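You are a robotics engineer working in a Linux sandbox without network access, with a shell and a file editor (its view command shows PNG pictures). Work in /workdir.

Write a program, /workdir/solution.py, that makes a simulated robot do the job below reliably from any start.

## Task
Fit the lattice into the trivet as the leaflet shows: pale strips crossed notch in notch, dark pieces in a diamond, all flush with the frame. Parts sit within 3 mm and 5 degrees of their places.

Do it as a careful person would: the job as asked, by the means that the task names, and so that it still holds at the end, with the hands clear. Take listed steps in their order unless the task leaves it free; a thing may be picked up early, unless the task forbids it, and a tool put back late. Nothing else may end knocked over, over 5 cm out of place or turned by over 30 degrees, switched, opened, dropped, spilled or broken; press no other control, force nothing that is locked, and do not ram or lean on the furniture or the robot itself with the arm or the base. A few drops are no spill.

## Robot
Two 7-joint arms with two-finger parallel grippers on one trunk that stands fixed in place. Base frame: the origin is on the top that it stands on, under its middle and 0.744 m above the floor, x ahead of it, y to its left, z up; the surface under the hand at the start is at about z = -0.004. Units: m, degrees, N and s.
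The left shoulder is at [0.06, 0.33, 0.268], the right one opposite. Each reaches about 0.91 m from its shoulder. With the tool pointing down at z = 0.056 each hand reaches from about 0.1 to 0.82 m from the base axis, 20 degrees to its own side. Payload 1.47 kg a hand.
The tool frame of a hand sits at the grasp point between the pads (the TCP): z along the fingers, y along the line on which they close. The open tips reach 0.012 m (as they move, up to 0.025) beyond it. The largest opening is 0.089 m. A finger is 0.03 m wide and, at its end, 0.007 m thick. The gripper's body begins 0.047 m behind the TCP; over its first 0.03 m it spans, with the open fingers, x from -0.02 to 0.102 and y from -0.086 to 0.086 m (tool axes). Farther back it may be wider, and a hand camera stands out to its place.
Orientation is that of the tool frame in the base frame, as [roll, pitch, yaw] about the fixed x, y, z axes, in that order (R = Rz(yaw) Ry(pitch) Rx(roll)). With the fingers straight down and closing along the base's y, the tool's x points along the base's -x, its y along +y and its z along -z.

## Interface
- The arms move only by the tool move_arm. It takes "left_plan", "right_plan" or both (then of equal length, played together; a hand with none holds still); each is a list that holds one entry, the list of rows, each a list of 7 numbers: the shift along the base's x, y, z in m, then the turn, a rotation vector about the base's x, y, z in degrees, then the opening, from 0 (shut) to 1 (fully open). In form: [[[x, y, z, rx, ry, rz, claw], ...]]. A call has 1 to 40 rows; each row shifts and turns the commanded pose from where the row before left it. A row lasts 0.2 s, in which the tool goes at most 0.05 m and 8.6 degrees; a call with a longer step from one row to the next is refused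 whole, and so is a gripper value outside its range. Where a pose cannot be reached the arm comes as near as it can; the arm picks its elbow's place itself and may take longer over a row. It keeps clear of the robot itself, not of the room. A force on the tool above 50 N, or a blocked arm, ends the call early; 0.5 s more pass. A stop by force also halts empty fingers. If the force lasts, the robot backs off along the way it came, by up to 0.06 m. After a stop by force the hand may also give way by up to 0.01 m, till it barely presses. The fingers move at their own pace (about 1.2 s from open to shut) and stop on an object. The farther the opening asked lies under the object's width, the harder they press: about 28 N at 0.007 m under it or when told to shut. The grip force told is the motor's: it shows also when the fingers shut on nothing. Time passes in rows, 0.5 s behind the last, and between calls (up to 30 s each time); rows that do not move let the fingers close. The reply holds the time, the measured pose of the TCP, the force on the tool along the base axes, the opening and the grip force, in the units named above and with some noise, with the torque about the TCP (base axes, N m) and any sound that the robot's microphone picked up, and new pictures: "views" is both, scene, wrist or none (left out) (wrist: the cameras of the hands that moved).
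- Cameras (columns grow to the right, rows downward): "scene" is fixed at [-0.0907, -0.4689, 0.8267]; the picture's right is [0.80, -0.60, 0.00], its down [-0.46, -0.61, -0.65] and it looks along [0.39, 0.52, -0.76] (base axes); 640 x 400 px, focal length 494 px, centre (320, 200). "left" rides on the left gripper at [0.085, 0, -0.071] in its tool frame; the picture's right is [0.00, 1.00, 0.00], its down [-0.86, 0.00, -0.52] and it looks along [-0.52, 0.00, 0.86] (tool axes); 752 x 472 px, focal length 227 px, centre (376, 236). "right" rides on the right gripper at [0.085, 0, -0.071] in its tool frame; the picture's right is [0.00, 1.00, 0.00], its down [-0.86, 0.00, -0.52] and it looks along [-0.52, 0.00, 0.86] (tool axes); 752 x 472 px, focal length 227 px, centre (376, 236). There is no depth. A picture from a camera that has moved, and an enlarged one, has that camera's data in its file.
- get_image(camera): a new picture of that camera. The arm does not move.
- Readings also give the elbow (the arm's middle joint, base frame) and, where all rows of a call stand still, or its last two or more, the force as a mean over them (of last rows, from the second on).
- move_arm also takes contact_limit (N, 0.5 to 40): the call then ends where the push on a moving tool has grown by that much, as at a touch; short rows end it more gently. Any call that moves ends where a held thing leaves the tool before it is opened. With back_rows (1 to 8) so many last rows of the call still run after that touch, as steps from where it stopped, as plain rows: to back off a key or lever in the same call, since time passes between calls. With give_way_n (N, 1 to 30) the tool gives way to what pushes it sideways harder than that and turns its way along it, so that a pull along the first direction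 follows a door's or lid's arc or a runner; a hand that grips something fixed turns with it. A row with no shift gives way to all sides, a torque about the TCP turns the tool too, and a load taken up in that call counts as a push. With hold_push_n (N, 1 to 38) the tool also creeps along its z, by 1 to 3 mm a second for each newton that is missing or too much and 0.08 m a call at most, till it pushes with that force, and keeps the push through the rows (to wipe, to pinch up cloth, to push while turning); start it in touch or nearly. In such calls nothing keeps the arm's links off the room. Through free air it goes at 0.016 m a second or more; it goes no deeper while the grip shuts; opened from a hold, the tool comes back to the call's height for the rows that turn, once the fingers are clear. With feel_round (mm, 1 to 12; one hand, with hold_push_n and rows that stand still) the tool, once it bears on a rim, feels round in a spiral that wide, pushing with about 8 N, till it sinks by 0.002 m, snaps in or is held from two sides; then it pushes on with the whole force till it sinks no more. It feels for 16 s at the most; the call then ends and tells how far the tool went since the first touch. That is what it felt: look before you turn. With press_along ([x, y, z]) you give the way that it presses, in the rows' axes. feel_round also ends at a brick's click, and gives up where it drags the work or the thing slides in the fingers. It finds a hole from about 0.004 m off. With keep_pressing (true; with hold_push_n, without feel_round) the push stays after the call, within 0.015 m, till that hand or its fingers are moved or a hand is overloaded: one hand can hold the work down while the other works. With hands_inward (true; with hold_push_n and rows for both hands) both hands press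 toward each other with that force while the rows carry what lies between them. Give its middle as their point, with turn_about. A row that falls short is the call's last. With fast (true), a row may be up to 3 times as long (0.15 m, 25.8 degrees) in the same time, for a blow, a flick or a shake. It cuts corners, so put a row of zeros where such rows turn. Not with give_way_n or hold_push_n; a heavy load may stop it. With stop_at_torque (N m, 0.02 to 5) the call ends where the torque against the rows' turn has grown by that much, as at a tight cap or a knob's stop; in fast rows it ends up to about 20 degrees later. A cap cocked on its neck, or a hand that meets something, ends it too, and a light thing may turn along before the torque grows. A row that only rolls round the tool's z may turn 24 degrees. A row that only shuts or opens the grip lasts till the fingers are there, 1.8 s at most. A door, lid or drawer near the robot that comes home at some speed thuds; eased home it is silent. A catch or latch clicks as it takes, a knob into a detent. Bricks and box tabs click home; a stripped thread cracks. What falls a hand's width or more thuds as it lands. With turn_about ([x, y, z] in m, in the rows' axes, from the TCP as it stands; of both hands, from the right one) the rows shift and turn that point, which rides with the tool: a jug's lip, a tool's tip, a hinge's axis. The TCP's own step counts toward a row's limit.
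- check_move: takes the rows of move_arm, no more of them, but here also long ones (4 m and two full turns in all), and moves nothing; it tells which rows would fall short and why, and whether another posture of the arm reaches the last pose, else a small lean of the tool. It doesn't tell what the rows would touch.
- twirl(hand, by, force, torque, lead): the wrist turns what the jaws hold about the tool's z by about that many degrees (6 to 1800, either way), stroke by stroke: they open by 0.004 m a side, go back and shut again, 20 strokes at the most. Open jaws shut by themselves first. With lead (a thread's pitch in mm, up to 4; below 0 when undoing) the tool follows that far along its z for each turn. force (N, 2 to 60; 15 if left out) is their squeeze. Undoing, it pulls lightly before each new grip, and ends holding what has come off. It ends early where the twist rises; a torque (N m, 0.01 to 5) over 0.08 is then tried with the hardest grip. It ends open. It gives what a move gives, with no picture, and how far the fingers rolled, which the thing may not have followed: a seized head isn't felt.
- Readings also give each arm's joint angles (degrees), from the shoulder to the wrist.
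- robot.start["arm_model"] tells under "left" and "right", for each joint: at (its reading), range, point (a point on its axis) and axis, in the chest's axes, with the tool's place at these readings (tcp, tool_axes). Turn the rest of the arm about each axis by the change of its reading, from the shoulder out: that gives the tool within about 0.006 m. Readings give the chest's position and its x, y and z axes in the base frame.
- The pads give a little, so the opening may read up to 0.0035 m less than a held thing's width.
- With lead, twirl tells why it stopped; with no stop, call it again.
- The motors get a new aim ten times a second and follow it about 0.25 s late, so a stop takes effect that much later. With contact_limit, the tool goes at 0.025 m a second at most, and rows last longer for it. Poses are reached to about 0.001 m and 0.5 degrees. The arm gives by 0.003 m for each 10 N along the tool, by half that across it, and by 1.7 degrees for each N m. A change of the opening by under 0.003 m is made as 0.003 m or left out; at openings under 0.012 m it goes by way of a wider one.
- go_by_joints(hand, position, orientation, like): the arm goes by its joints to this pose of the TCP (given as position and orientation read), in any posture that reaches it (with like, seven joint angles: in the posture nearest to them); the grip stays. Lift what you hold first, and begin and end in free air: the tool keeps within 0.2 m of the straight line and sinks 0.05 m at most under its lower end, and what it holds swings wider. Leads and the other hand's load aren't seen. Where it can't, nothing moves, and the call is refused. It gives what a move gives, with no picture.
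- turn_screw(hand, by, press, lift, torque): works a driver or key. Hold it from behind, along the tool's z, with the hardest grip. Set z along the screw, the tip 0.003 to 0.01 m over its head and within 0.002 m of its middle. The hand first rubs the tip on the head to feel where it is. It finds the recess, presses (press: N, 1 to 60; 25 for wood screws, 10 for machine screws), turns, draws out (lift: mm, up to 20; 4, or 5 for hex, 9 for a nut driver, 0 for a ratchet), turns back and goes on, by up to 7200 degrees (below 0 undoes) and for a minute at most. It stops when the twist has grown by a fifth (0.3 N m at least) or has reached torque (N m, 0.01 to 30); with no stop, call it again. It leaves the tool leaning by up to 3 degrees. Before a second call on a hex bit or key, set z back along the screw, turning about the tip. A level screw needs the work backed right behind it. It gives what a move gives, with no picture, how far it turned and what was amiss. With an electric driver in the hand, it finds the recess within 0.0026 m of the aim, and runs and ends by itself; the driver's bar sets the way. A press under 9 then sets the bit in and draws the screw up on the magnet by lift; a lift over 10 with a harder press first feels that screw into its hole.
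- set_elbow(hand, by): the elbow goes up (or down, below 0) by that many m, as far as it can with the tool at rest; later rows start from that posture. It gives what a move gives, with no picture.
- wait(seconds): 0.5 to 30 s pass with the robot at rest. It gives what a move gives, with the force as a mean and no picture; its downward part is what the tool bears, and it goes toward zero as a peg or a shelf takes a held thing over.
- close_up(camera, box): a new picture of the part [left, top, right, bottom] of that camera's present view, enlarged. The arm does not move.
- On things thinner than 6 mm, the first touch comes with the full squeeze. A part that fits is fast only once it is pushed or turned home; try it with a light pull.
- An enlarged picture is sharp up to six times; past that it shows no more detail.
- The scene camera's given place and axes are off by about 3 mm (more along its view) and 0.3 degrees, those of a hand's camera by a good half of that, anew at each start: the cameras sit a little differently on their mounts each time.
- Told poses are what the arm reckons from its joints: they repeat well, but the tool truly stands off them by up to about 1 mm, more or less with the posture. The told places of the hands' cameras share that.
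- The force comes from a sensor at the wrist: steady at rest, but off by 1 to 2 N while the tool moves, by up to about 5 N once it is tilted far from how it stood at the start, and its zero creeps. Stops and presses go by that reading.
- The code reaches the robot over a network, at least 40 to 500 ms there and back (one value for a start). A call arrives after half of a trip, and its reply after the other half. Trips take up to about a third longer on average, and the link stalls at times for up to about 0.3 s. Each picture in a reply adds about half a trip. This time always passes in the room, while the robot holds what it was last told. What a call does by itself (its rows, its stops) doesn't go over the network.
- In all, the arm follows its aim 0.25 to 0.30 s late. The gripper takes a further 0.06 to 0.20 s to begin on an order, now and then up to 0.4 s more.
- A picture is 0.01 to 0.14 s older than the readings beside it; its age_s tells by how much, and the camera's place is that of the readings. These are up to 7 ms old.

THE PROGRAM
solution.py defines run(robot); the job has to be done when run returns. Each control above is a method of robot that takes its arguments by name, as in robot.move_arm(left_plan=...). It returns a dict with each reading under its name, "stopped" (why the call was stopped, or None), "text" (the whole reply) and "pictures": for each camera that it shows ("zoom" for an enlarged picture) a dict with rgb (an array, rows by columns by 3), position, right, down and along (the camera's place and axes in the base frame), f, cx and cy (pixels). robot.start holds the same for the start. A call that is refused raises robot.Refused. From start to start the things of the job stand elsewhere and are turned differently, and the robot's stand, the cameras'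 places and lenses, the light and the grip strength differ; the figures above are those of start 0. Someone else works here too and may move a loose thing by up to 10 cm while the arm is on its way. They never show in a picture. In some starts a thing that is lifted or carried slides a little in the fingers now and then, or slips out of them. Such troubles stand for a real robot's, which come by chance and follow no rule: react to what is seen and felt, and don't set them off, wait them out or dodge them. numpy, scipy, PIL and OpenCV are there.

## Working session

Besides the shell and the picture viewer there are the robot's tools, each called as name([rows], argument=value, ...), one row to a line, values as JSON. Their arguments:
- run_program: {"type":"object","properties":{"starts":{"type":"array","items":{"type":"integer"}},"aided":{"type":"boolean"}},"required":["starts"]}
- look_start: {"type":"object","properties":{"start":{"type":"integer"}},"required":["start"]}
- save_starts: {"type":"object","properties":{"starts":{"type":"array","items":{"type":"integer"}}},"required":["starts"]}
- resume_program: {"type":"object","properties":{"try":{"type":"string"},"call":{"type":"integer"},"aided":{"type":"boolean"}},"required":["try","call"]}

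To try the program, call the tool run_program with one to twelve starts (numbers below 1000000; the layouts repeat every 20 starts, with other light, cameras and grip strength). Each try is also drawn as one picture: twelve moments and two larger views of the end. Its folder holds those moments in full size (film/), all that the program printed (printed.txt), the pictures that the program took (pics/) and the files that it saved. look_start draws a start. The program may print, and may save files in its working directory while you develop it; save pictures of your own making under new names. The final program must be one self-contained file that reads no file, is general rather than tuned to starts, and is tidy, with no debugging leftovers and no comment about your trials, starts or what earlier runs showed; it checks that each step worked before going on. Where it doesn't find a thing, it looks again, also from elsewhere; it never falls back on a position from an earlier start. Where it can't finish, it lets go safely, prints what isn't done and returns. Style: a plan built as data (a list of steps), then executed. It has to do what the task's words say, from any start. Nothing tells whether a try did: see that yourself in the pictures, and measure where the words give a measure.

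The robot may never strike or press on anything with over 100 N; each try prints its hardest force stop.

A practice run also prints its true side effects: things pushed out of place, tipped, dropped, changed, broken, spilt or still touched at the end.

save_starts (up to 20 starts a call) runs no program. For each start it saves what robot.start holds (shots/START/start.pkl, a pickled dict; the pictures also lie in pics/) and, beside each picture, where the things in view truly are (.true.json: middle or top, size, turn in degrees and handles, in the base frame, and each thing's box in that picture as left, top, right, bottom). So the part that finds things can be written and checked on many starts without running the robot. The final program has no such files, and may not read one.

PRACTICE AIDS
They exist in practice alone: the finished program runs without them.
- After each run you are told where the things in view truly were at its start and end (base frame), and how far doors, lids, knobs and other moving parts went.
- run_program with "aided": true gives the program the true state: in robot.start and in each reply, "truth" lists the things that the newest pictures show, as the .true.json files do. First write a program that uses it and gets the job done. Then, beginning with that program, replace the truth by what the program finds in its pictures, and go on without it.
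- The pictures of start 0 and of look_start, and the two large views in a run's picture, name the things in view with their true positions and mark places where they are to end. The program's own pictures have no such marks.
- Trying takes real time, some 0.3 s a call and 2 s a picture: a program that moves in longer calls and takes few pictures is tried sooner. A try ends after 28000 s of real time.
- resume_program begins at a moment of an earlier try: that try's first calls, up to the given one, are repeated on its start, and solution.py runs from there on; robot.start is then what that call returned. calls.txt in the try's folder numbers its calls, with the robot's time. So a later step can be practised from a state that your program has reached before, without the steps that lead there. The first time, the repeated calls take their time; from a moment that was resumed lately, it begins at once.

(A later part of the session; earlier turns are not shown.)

View /tmp/m0.png

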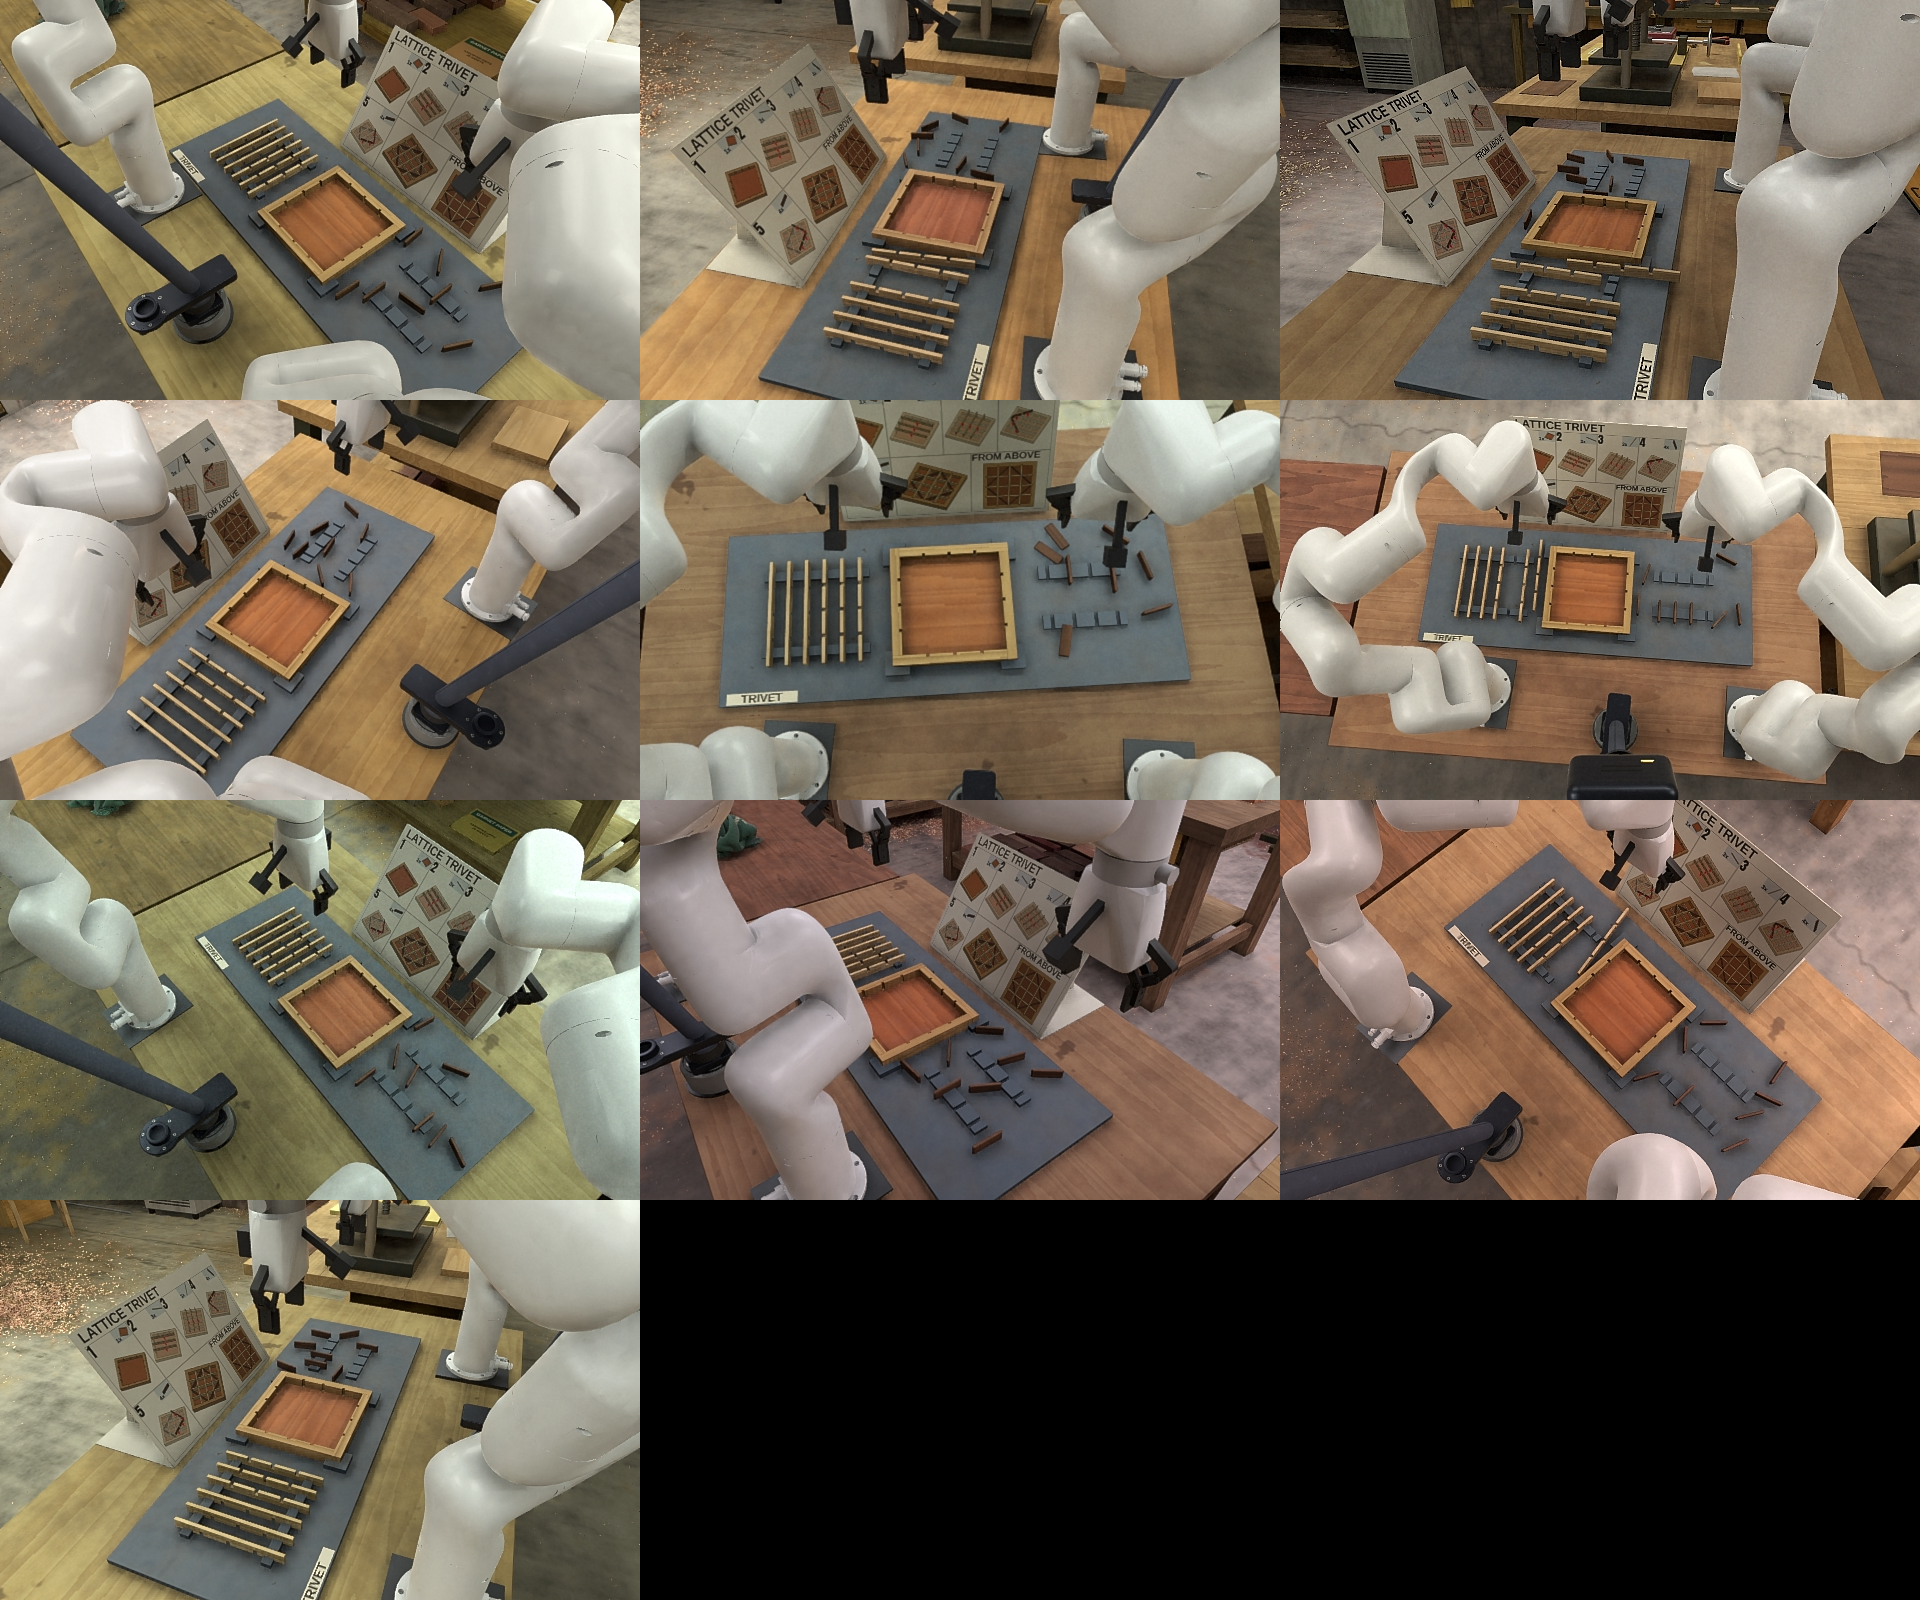

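View /tmp/m1.png

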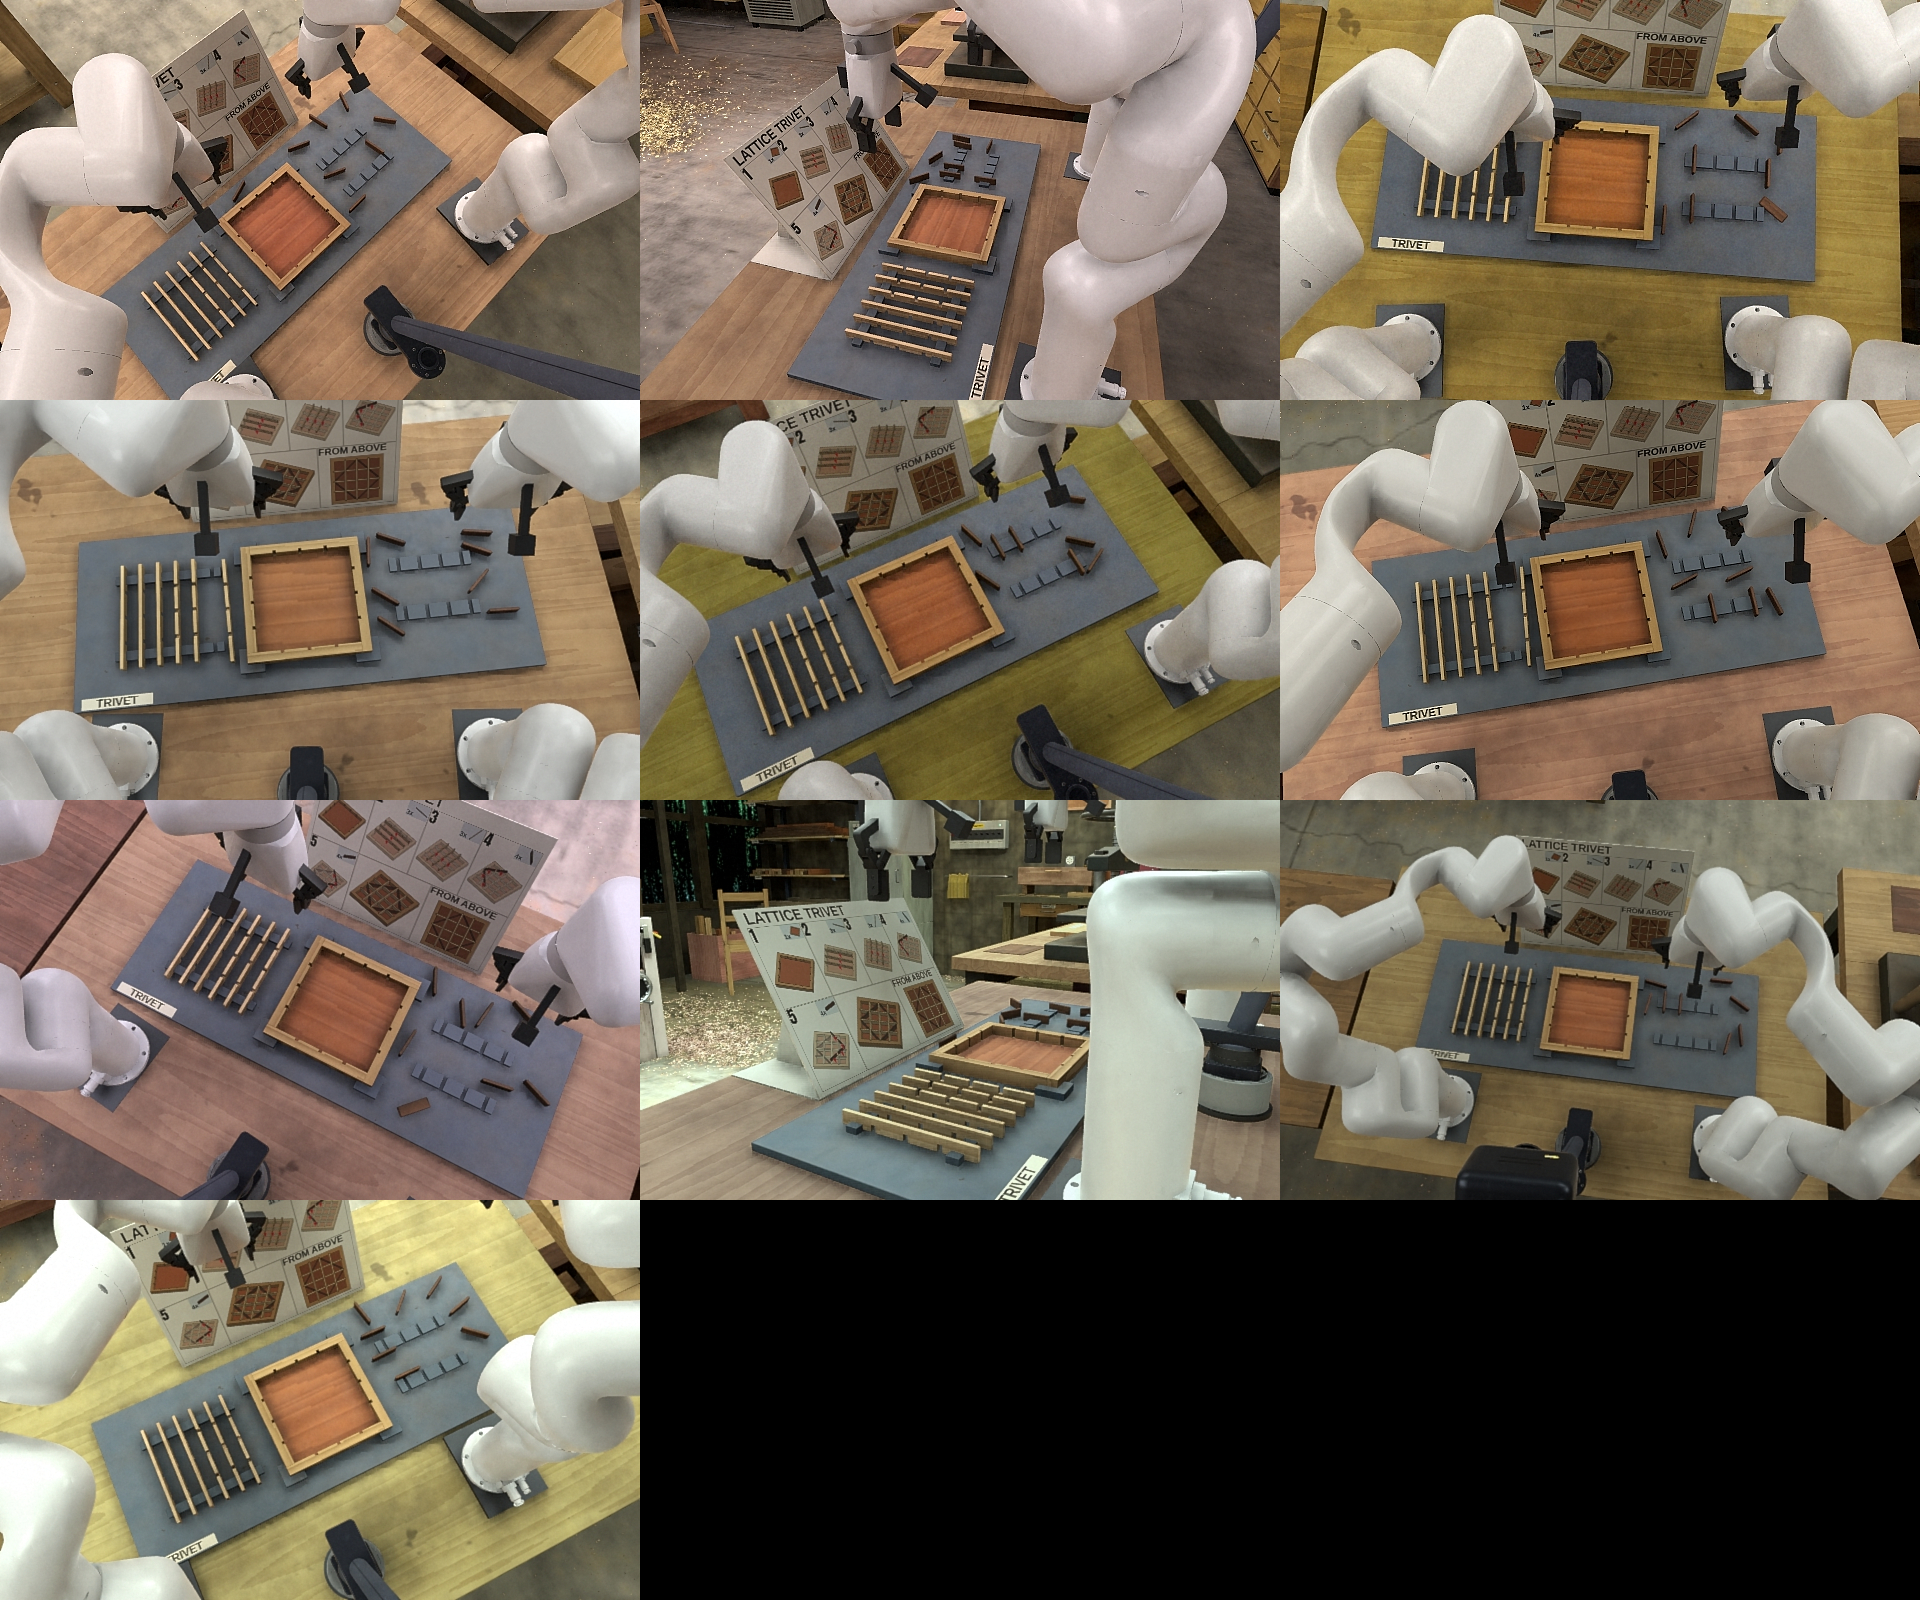

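```bash
cd /workdir; mkdir -p dev; cat > dev/truth.py <<'E'
import json,glob,numpy as np
def truth(i):
    out=[]
    for c in ('scene','left','right'):
        for o in json.load(open(f'/workdir/shots/{i}/pics/000_{c}.true.json'))['things']:
            if not any(p['name']==o['name'] and p['centre']==o['centre'] for p in out): out.append(o)
    return out
E
python3 -c "
import sys; sys.path.insert(0,'dev')
from truth import *
for i in range(20):
    T=truth(i)
    f=[o for o in T if o['name']=='lattice frame']
    if not f: print(i,'noframe',[o['name'] for o in T]); continue
    f=f[0]; a=np.radians(f['yaw']+90); R=np.array([[np.cos(a),np.sin(a)],[-np.sin(a),np.cos(a)]])
    def rel(o):
        p=R@(np.array(o['centre'][:2])-f['centre'][:2])*1000
        return '(%d,%d,%d%s)'%(p[0],p[1],(o['yaw']-f['yaw']-90+90)%180-90,'' if o['tilt']==0 else ' T%d'%o['tilt'])
    print(i,f['centre'],f['size'][0],f['yaw']+90, set(o['name'] for o in T)-{'lattice frame','notched strip','pointed piece','lattice trivet leaflet','blue jig plate'})
    print('   S',' '.join(rel(o) for o in T if o['name']=='notched strip'))
    print('   P',' '.join(rel(o) for o in T if o['name']=='pointed piece'))
"
cat > solution.py <<'E'
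import numpy as np
def run(robot):
    for b in ([330,15,520,135],[330,100,520,260],[200,110,330,200],[250,160,410,290]):
        robot.close_up(camera='scene',box=b)
    for b in ([0,200,210,330],[200,200,420,330],[0,300,210,450],[200,300,420,450]):
        robot.close_up(camera='left',box=b)
    for b in ([400,215,580,320],[540,215,720,320]):
        r=robot.close_up(camera='right',box=b)
    print({k:(v if k!='pictures' else {c:{a:(b if a!='rgb' else b.shape) for a,b in p.items()} for c,p in v.items()}) for k,v in r.items()})
E
```

```text
0 [0.311, 0.02, 0.019] 0.217 1.0 set()
   S (-1,165,0) (-1,261,0 T180) (-1,197,0) (-1,294,0 T180) (-1,229,0) (-2,326,0 T180)
   P (-41,-179,0) (-75,-144,-2) (-1,-238,-80) (1,-345,-25) (107,-132,5) (105,-208,35) (53,-257,0) (144,-306,-25)
1 [0.319, 0.008, 0.02] 0.215 -6.0 set()
   S (0,163,0) (0,259,0 T180) (-3,134,6) (0,290,0 T180) (0,227,0) (0,322,0 T180)
   P (-49,-143,-9) (125,-214,-71) (126,-316,55) (131,-266,14) (5,-169,81) (132,-146,-63) (-55,-371,77) (63,-375,-25)
2 [0.353, -0.003, 0.018] 0.213 2.0 {'blue jig board'}
   S (42,161,0 T1) (0,256,0 T180) (-78,126,2) (0,287,0 T180) (0,224,0) (0,319,0 T180)
   P (30,-133,-1) (91,-203,-14) (129,-324,-20) (-17,-341,-11) (8,-196,-83) (134,0,-81) (46,-358,-63) (127,-254,-3)
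3 [0.375, 0.029, 0.022] 0.223 6.0 {'blue jig board'}
   S (-1,169,0) (-1,268,0 T180) (0,202,0) (-1,300,0 T180) (-1,235,0) (-2,334,0 T180)
   P (122,-196,-78) (-76,-165,-60) (57,-375,-20) (-16,-322,-75) (-5,-147,-44) (79,-184,86) (28,-232,-82) (85,-271,74)
4 [0.374, 0.062, 0.02] 0.23 6.0 set()
   S (0,175,0) (0,277,0 T180) (-1,209,0) (-1,310,0 T180) (0,243,0) (-1,345,0 T180)
   P (97,-197,49 T90) (-82,-210,-11 T92) (58,-382,16) (126,-333,49) (132,-216,32 T90) (57,-231,0) (-31,-391,-76) (37,-315,1 T3)
5 [0.342, 0.107, 0.015] 0.222 3.0 set()
   S (0,168,0) (0,267,0 T180) (31,136,0) (1,299,0 T180) (1,234,0) (1,332,0 T180)
   P (-44,-182,0) (-44,-223,0) (-45,-263,0) (-56,-336,-39) (53,-145,-16) (-28,-128,-1) (-38,-386,6) (111,-355,63)
6 [0.384, 0.004, 0.02] 0.22 -5.0 {'blue jig board'}
   S (0,166,0) (0,264,0 T180) (0,199,0) (1,297,0 T180) (0,231,0) (1,329,0 T180)
   P (14,-161,38) (-70,-156,1) (-40,-337,10) (-43,-300,0) (120,-139,-7) (9,-215,20) (91,-262,-62) (-33,-382,70)
7 [0.363, -0.082, 0.019] 0.222 -2.0 {'blue jig board'}
   S (1,168,0) (1,267,0 T180) (0,201,0) (2,300,0 T180) (1,234,0) (2,332,0 T180)
   P (6,-152,52) (-45,-223,0) (93,-233,-15 T1) (123,-298,-38) (107,-149,-41) (-76,-148,-85) (-53,-348,-3) (10,-259,-29)
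8 noframe ['notched strip', 'notched strip', 'notched strip', 'notched strip', 'notched strip', 'notched strip', 'pointed piece', 'pointed piece', 'pointed piece', 'pointed piece', 'pointed piece', 'pointed piece', 'pointed piece', 'pointed piece', 'lattice trivet leaflet', 'veneer press platen']
9 [0.382, -0.002, 0.015] 0.225 -2.0 {'blue jig board'}
   S (0,171,0) (0,271,0 T180) (-1,204,0) (0,304,0 T180) (0,238,0) (0,338,0 T180)
   P (-10,-169,85) (118,-151,-13) (114,-264,12) (-44,-309,0) (53,-186,0) (53,-227,0) (21,-360,40) (95,-333,-3)
10 [0.318, 0.044, 0.013] 0.213 7.0 set()
   S (0,162,0) (1,256,0 T180) (1,194,0) (2,287,0 T180) (1,225,0) (2,320,0 T180)
   P (10,-171,68) (-80,-155,-88) (-8,-289,6 T2) (25,-363,36) (133,20,-69) (121,-159,69) (139,-242,10) (134,-329,-23)
11 [0.355, 0.028, 0.021] 0.215 4.0 set()
   S (0,163,0) (0,258,0 T180) (0,195,0) (0,290,0 T180) (-1,227,0) (0,322,0 T180)
   P (-42,-177,0) (124,-146,46) (112,-249,66) (71,-367,-8) (51,-177,0) (50,-217,0) (-18,-345,88) (57,-332,-9)
12 [0.372, -0.035, 0.019] 0.224 -6.0 {'blue jig board'}
   S (0,170,0) (-1,270,0 T180) (-1,203,0) (-1,303,0 T180) (0,237,0) (-2,336,0 T180)
   P (-42,-185,0) (134,-166,-49) (-30,-345,53 T90) (38,-330,0) (54,-185,0) (-68,-133,-1) (134,-285,52) (107,-353,-4)
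13 [0.349, 0.004, 0.024] 0.229 5.0 {'blue jig board'}
   S (-6,146,2) (0,276,0 T180) (0,207,0) (-1,309,0 T180) (0,242,0) (-1,343,0 T180)
   P (107,-180,65) (84,-132,-6) (-59,-373,88) (3,-336,-47) (-68,-156,50) (-9,-153,52) (104,-352,81) (69,-345,64)
14 [0.346, 0.072, 0.021] 0.23 0.0 {'blue jig board'}
   S (-1,175,0) (-2,276,0 T180) (-1,209,0) (-2,311,0 T180) (-1,243,0) (-2,345,0 T180)
   P (0,-137,27) (105,-153,18) (-4,-348,50) (-41,-316,0) (57,-190,0) (57,-231,0) (92,-384,54) (-55,-353,-60)
15 [0.376, 0.02, 0.022] 0.217 3.0 {'blue jig board'}
   S (0,131,-3) (0,261,0 T180) (0,197,0) (0,293,0 T180) (0,229,0) (0,325,0 T180)
   P (99,-149,8) (-43,-220,0) (-48,-338,14) (-43,-299,0) (16,-177,-72) (132,-218,-25) (15,-285,-74) (131,-299,32)
16 [0.363, 0.012, 0.023] 0.224 6.0 {'blue jig board'}
   S (0,170,0) (1,270,0 T180) (0,204,0) (0,303,0 T180) (0,237,0) (1,336,0 T180)
   P (-6,-137,-7) (-109,-195,-45 T90) (110,-244,-10) (148,-312,63) (131,-134,21) (94,-207,25) (13,-383,66) (-4,-315,-82)
17 [0.322, 0.012, 0.016] 0.217 1.0 set()
   S (0,165,0) (0,261,0 T180) (0,197,0) (0,293,0 T180) (0,229,0) (0,325,0 T180)
   P (133,4,89) (-42,-219,0) (-34,-334,34) (113,-227,65) (101,-158,-59) (51,-218,0) (37,-326,-16) (139,-315,-42)
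18 [0.329, 0.021, 0.021] 0.222 1.0 set()
   S (0,169,0) (0,267,0 T180) (0,201,0) (0,300,0 T180) (0,234,0) (0,333,0 T180)
   P (101,-157,79) (42,-141,-10) (-9,-379,8) (131,-325,-89) (52,-183,0) (53,-223,0) (-36,-348,-12) (74,-374,57)
19 [0.307, -0.072, 0.013] 0.217 1.0 set()
   S (0,165,0) (1,261,0 T180) (0,197,0) (1,293,0 T180) (0,229,0) (1,325,0 T180)
   P (32,-166,-88) (-25,-188,89) (119,-335,-60) (-9,-356,45) (133,-170,8) (84,-169,89) (119,-254,-46) (56,-359,-75)
```

run_program(starts=[0])

```text
start 0: the program ran to its end; ended at 3 s after 10 calls; force stops 0; side effects: none; picture: runs/002_start0/film.png
truly, at the start (base frame, m): notched strip middle [0.307, 0.185, 0.019], turned 1.0 degrees; notched strip middle [0.305, 0.281, 0.019], turned 1.0 degrees; notched strip middle [0.306, 0.217, 0.019], turned 1.0 degrees; notched strip middle [0.304, 0.314, 0.019], turned 1.0 degrees; notched strip middle [0.306, 0.249, 0.019], turned 1.0 degrees; notched strip middle [0.303, 0.346, 0.019], turned 1.0 degrees; pointed piece middle [0.273, -0.16, 0.019], turned 1.0 degrees; pointed piece middle [0.238, -0.126, 0.017], turned -1.0 degrees; pointed piece middle [0.314, -0.218, 0.017], turned -79.0 degrees; pointed piece middle [0.319, -0.325, 0.017], turned 156.0 degrees; pointed piece middle [0.421, -0.111, 0.017], turned -174.0 degrees; pointed piece middle [0.42, -0.187, 0.017], turned -144.0 degrees; pointed piece middle [0.369, -0.237, 0.019], turned 1.0 degrees; pointed piece middle [0.461, -0.284, 0.017], turned -24.0 degrees; lattice trivet leaflet middle [0.592, 0.001, 0.129], turned -87.0 degrees; lattice frame middle [0.311, 0.02, 0.019], turned -89.0 degrees
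truly, at the end (base frame, m): notched strip middle [0.307, 0.185, 0.019], turned 1.0 degrees; notched strip middle [0.305, 0.281, 0.019], turned 1.0 degrees; notched strip middle [0.306, 0.217, 0.019], turned 1.0 degrees; notched strip middle [0.304, 0.314, 0.019], turned 1.0 degrees; notched strip middle [0.306, 0.249, 0.019], turned 1.0 degrees; notched strip middle [0.303, 0.346, 0.019], turned 1.0 degrees; pointed piece middle [0.273, -0.16, 0.019], turned 1.0 degrees; pointed piece middle [0.238, -0.126, 0.017], turned -1.0 degrees; pointed piece middle [0.314, -0.218, 0.017], turned -79.0 degrees; pointed piece middle [0.319, -0.325, 0.017], turned 156.0 degrees; pointed piece middle [0.421, -0.111, 0.017], turned -174.0 degrees; pointed piece middle [0.42, -0.187, 0.017], turned -144.0 degrees; pointed piece middle [0.369, -0.237, 0.019], turned 1.0 degrees; pointed piece middle [0.461, -0.284, 0.017], turned -24.0 degrees; lattice trivet leaflet middle [0.592, 0.001, 0.129], turned -87.0 degrees; lattice frame middle [0.311, 0.02, 0.019], turned -89.0 degrees
{'stopped': None, 'text': '4.18 times; it has an f, cx and cy of its own', '4.18 times; it has an f, cx and cy of its own': '', 'pictures': {'zoom': {'position': array([ 0.2974, -0.2613,  0.3774]), 'right': array([-0.0011,  1.    ,  0.0013]), 'down': array([8.554e-01, 3.000e-04, 5.180e-01]), 'along': array([ 0.518 ,  0.0018, -0.8554]), 'f': 949.9, 'cx': -685.2, 'cy': 104.4, 'age_s': 0.036, 'rgb': (472, 752, 3)}}}
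```

```bash
cd /workdir; ls -R runs/002_start0 | head -60; cat runs/002_start0/calls.txt; python3 -c "
from PIL import Image
import glob
fs=sorted(glob.glob('runs/002_start0/pics/*zoom.png'))
print(fs)
W=Image.new('RGB',(752*2,472*2))
for i,f in enumerate(fs[4:8]):
    W.paste(Image.open(f).rotate(180),((1-i%2)*752,(1-i//2)*472))
W.save('/tmp/a.png')
W=Image.new('RGB',(752*2,472*2))
for i,f in enumerate(fs[:2]+fs[8:]):
    im=Image.open(f)
    W.paste(im if i<2 else im.rotate(180),((i%2)*752,(i//2)*472))
W.save('/tmp/b.png')
"
```

```text
runs/002_start0:
calls.txt
film
film.png
pics
printed.txt
solution.py

runs/002_start0/film:
00_0s.png
01_0s.png
02_0s.png
03_0s.png
04_0s.png
05_0s.png
06_3s.png
07_3s.png
08_3s.png
09_3s.png
10_3s.png
11_3s.png

runs/002_start0/pics:
000_left.json
000_left.png
000_right.json
000_right.png
000_scene.json
000_scene.png
001_zoom.json
001_zoom.png
002_zoom.json
002_zoom.png
003_zoom.json
003_zoom.png
004_zoom.json
004_zoom.png
005_zoom.json
005_zoom.png
006_zoom.json
006_zoom.png
007_zoom.json
007_zoom.png
008_zoom.json
008_zoom.png
009_zoom.json
009_zoom.png
010_zoom.json
010_zoom.png
1 0.2 s close_up
2 0.5 s close_up
3 0.8 s close_up
4 1.2 s close_up
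5 1.6 s close_up
6 1.9 s close_up
7 2.2 s close_up
8 2.5 s close_up
9 2.9 s close_up
10 3.3 s close_up
['runs/002_start0/pics/001_zoom.png', 'runs/002_start0/pics/002_zoom.png', 'runs/002_start0/pics/003_zoom.png', 'runs/002_start0/pics/004_zoom.png', 'runs/002_start0/pics/005_zoom.png', 'runs/002_start0/pics/006_zoom.png', 'runs/002_start0/pics/007_zoom.png', 'runs/002_start0/pics/008_zoom.png', 'runs/002_start0/pics/009_zoom.png', 'runs/002_start0/pics/010_zoom.png']
```

View /tmp/a.png

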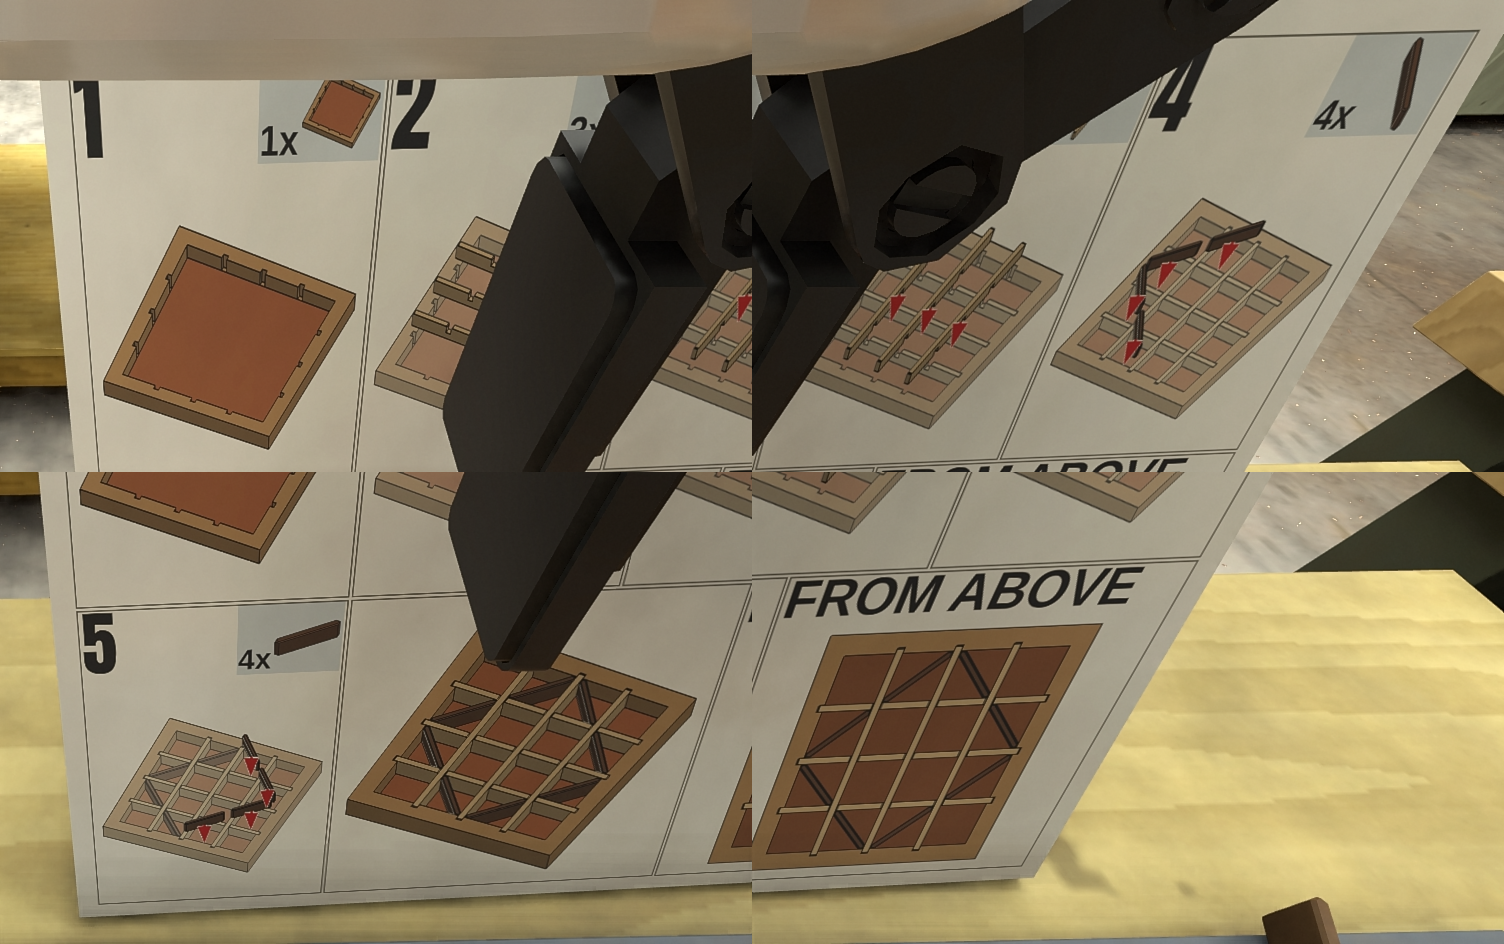

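View /tmp/b.png

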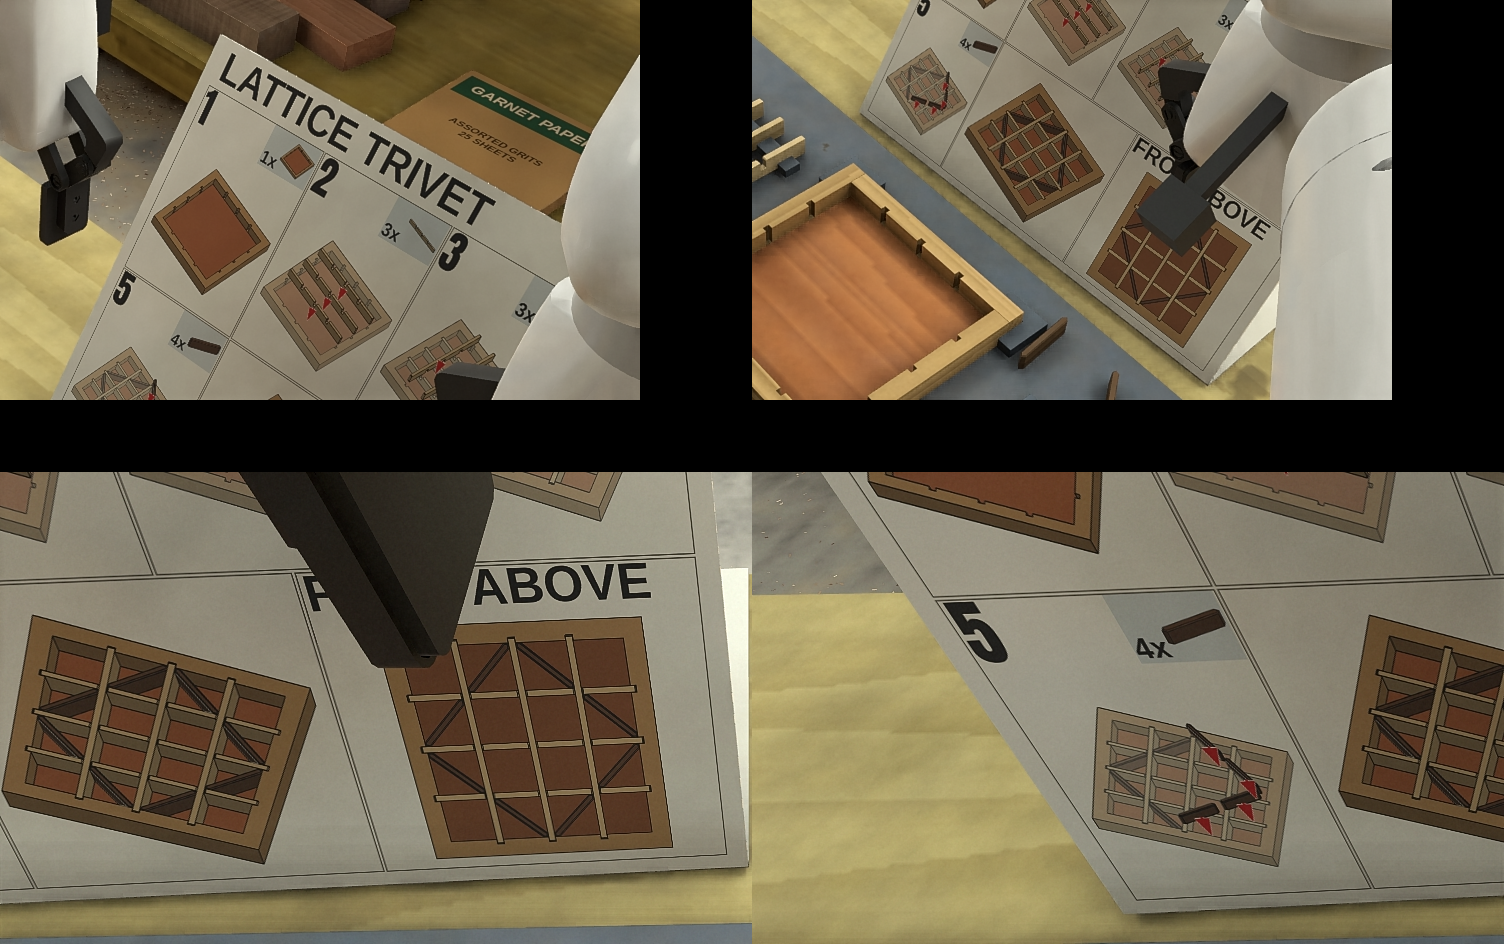

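```bash
cd /workdir; cat > dev/lib0.py <<'E'
import numpy as np, pickle, math
from scipy.spatial.transform import Rotation as Rot
def down(yaw, pitch=0, roll=0):
    return (Rot.from_euler('z',yaw,degrees=True)*Rot.from_matrix(np.diag([-1.,1,-1]))*Rot.from_euler('yx',[pitch,roll],degrees=True)).as_matrix()
class Arm:
    def __init__(s,robot,side,st):
        s.r=robot; s.side=side; s.st=st; s.claw=1.0
    @property
    def p(s): return np.array(s.st[s.side+'_position'])
    @property
    def R(s): return Rot.from_euler('xyz',s.st[s.side+'_orientation'],degrees=True).as_matrix()
    def call(s,rows,**kw):
        r=s.r.move_arm(**{s.side+'_plan':[[list(map(float,x)) for x in rows]]},**kw)
        s.st.update({k:v for k,v in r.items() if k!='pictures'})
        return r
    def go(s,p=None,R=None,claw=None,step=0.04,hold=0,**kw):
        p=s.p if p is None else np.array(p,float); R=s.R if R is None else R
        if claw is not None: s.claw=claw
        d=p-s.p; w=np.degrees(Rot.from_matrix(R@s.R.T).as_rotvec())
        n=max(1,math.ceil(np.linalg.norm(d)/step),math.ceil(np.linalg.norm(w)/8))
        return s.call([[*(d/n),*(w/n),s.claw]]*n+[[0]*6+[s.claw]]*hold,**kw)
    def grip(s,c):
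        s.claw=c
        return s.call([[0]*6+[c]])
    def show(s,tag=''):
        st=s.st; h=s.side
        print(tag,st['t'],st[h+'_position'],st[h+'_orientation'],'F',st[h+'_contact_force'],'T',st[h+'_wrist_torque'],'w',st[h+'_grip_width'],st[h+'_gripper_force'],st['stopped'])
E
cat dev/lib0.py > solution.py; cat >> solution.py <<'E'
def run(robot):
    st=dict(robot.start)
    L=Arm(robot,'left',st); R=Arm(robot,'right',st)
    L.go([0.39,0.02,0.2],down(0)); L.show()
    r=L.go([0.39,0.02,0.10],down(0),views='wrist'); L.show(); print(r['text'])
    robot.close_up(camera='left',box=[200,0,550,220])
    robot.close_up(camera='left',box=[313,0,438,78])
    robot.close_up(camera='left',box=[313,140,438,218])
    L.go([0.30,0.02,0.10],down(-90),views='wrist'); L.show()
    L.go([0.30,0.13,0.07],down(-90),views='wrist'); L.show()
    robot.close_up(camera='left',box=[200,0,550,220])
    L.go([0.30,0.13,0.07],down(90),views='wrist'); L.show()
    R.go([0.40,-0.2,0.08],down(0),views='wrist'); R.show()
    robot.close_up(camera='right',box=[200,0,550,220])
    for c in (0.5,0.2,0.1,0.0):
        R.grip(c); R.show(); robot.get_image(camera='right')
    robot.close_up(camera='right',box=[280,200,470,320])
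    robot.get_image(camera='scene')
E
```

```text
(no output)
```

run_program(starts=[0])

```text
start 0: the program ran to its end; ended at 23 s after 21 calls; force stops 0; side effects: none; picture: runs/003_start0/film.png
truly, at the start (base frame, m): notched strip middle [0.307, 0.185, 0.019], turned 1.0 degrees; notched strip middle [0.305, 0.281, 0.019], turned 1.0 degrees; notched strip middle [0.306, 0.217, 0.019], turned 1.0 degrees; notched strip middle [0.304, 0.314, 0.019], turned 1.0 degrees; notched strip middle [0.306, 0.249, 0.019], turned 1.0 degrees; notched strip middle [0.303, 0.346, 0.019], turned 1.0 degrees; pointed piece middle [0.273, -0.16, 0.019], turned 1.0 degrees; pointed piece middle [0.238, -0.126, 0.017], turned -1.0 degrees; pointed piece middle [0.314, -0.218, 0.017], turned -79.0 degrees; pointed piece middle [0.319, -0.325, 0.017], turned 156.0 degrees; pointed piece middle [0.421, -0.111, 0.017], turned -174.0 degrees; pointed piece middle [0.42, -0.187, 0.017], turned -144.0 degrees; pointed piece middle [0.369, -0.237, 0.019], turned 1.0 degrees; pointed piece middle [0.461, -0.284, 0.017], turned -24.0 degrees; lattice trivet leaflet middle [0.592, 0.001, 0.129], turned -87.0 degrees; lattice frame middle [0.311, 0.02, 0.019], turned -89.0 degrees
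truly, at the end (base frame, m): notched strip middle [0.307, 0.185, 0.019], turned 1.0 degrees; notched strip middle [0.305, 0.281, 0.019], turned 1.0 degrees; notched strip middle [0.306, 0.217, 0.019], turned 1.0 degrees; notched strip middle [0.304, 0.314, 0.019], turned 1.0 degrees; notched strip middle [0.306, 0.249, 0.019], turned 1.0 degrees; notched strip middle [0.303, 0.346, 0.019], turned 1.0 degrees; pointed piece middle [0.273, -0.16, 0.019], turned 1.0 degrees; pointed piece middle [0.314, -0.218, 0.017], turned -79.0 degrees; pointed piece middle [0.319, -0.325, 0.017], turned 156.0 degrees; pointed piece middle [0.421, -0.111, 0.017], turned -174.0 degrees; pointed piece middle [0.42, -0.187, 0.017], turned -144.0 degrees; pointed piece middle [0.369, -0.237, 0.019], turned 1.0 degrees; pointed piece middle [0.461, -0.284, 0.017], turned -24.0 degrees; lattice frame middle [0.311, 0.02, 0.019], turned -89.0 degrees; blue jig board middle [0.311, 0.02, 0.007], turned -89.0 degrees; lattice trivet leaflet middle [0.592, 0.001, 0.129], turned -87.0 degrees
 1.7 [0.3904, 0.0199, 0.1997] [179.8, 0.0, -179.9] F [0.2, 0.2, 0.5] T [-0.06, 0.04, 0.01] w 0.0888 0.1 None
 3.1 [0.3903, 0.0205, 0.0999] [179.9, -0.1, -179.8] F [0.2, 0.3, 0.4] T [-0.06, 0.02, 0.01] w 0.0888 0.1 None
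t: 3.1
left_position: [0.3903, 0.0205, 0.0999]
left_orientation: [179.9, -0.1, -179.8]
left_contact_force: [0.2, 0.3, 0.4]
left_wrist_torque: [-0.06, 0.02, 0.01]
left_grip_width: 0.0888
left_gripper_force: 0.1
left_joint angles: [78.7, 9.6, -35.9, 130.4, 8.4, 42.3, -142.9]
left_elbow: [0.1081, 0.2471, 0.55]
right_position: [0.3825, -0.2605, 0.307]
right_orientation: [180.0, 0.0, -180.0]
right_contact_force: [0.1, 0.2, 0.2]
right_wrist_torque: [-0.03, 0.02, 0.0]
right_grip_width: 0.0888
right_gripper_force: 0.0
right_joint angles: [62.3, -39.1, -36.8, 130.2, -22.4, 83.3, -145.2]
right_elbow: [0.0169, -0.4792, 0.522]
left joints allow a turn about the tool's z of: [30.0, -350.0]
chest position: [0.0001, -0.0, 0.2678]
chest axes: [[1.0, 0.0, 0.0], [0.0, 1.0, 0.0], [0.0, 0.0, 1.0]]
 9.2 [0.3002, 0.02, 0.1002] [-179.5, 0.1, 89.6] F [0.2, 0.1, 0.0] T [-0.02, 0.02, 0.01] w 0.0888 0.1 None
 10.8 [0.299, 0.1303, 0.0696] [179.9, 0.5, 89.8] F [-0.2, 0.0, 0.0] T [0.0, -0.02, 0.0] w 0.0888 0.0 None
 12.1 [0.2997, 0.1299, 0.0696] [179.9, 0.2, 88.8] F [-0.1, -0.1, 0.2] T [0.01, -0.01, 0.01] w 0.0888 0.0 None
 14.3 [0.3997, -0.1999, 0.0806] [180.0, 0.0, -180.0] F [0.1, 0.2, 0.0] T [-0.02, 0.0, 0.01] w 0.0888 0.0 None
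 16.5 [0.3995, -0.2001, 0.0798] [180.0, 0.0, -180.0] F [-0.3, 0.1, -0.1] T [-0.02, -0.05, 0.0] w 0.044 0.0 None
 18.3 [0.3995, -0.2001, 0.0798] [180.0, 0.0, -180.0] F [-0.3, 0.1, -0.2] T [-0.02, -0.04, 0.0] w 0.0181 0.1 None
 20.1 [0.3995, -0.2, 0.0798] [180.0, 0.0, -180.0] F [-0.3, -0.1, 0.0] T [0.01, -0.05, 0.0] w 0.0084 0.1 None
 21.8 [0.3995, -0.2001, 0.0798] [180.0, 0.0, -180.0] F [-0.3, 0.1, -0.2] T [-0.01, -0.06, 0.0] w 0.0 20.4 None
```

```bash
cd /workdir; cat runs/003_start0/calls.txt | tr '\n' ';'; ls runs/003_start0/pics | grep png | tr '\n' ' '; cat > dev/mont.py <<'E'
import sys
from PIL import Image
def mont(fs,out,cols=2,scale=1.0):
    ims=[Image.open(f).convert('RGB') if isinstance(f,str) else Image.fromarray(f) for f in fs]
    w=int(max(i.width for i in ims)*scale); h=int(max(i.height for i in ims)*scale)
    W=Image.new('RGB',(w*cols,h*((len(ims)+cols-1)//cols)))
    for k,i in enumerate(ims): W.paste(i.resize((int(i.width*scale),int(i.height*scale)),Image.LANCZOS),((k%cols)*w,(k//cols)*h))
    W.save(out)
if __name__=='__main__': mont(sys.argv[4:],sys.argv[1],int(sys.argv[2]),float(sys.argv[3]))
E
cd runs/003_start0/pics; fs=($(ls *.png | grep -v ^000)); python3 /workdir/dev/mont.py /tmp/a.png 2 1 ${fs[@]:0:4};  python3 /workdir/dev/mont.py /tmp/b.png 2 1 ${fs[@]:5:2} ${fs[@]:8:2}; python3 /workdir/dev/mont.py /tmp/c.png 2 1 ${fs[@]:11:4}
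```

```text
1 1.7 s move_arm;2 3.1 s move_arm;3 3.4 s close_up;4 3.7 s close_up;5 4.1 s close_up;6 9.2 s move_arm;7 10.8 s move_arm;8 11.1 s close_up;9 12.1 s move_arm;10 14.3 s move_arm;11 14.6 s close_up;12 16.5 s move_arm;13 16.7 s get_image;14 18.3 s move_arm;15 18.5 s get_image;16 20.1 s move_arm;17 20.3 s get_image;18 21.8 s move_arm;19 22.0 s get_image;20 22.3 s close_up;21 22.6 s get_image;000_left.png 000_right.png 000_scene.png 002_left.png 003_zoom.png 004_zoom.png 005_zoom.png 006_left.png 008_left.png 009_zoom.png 010_left.png 011_right.png 013_zoom.png 015_right.png 017_right.png 020_right.png 022_right.png 023_zoom.png 024_scene.png 
```

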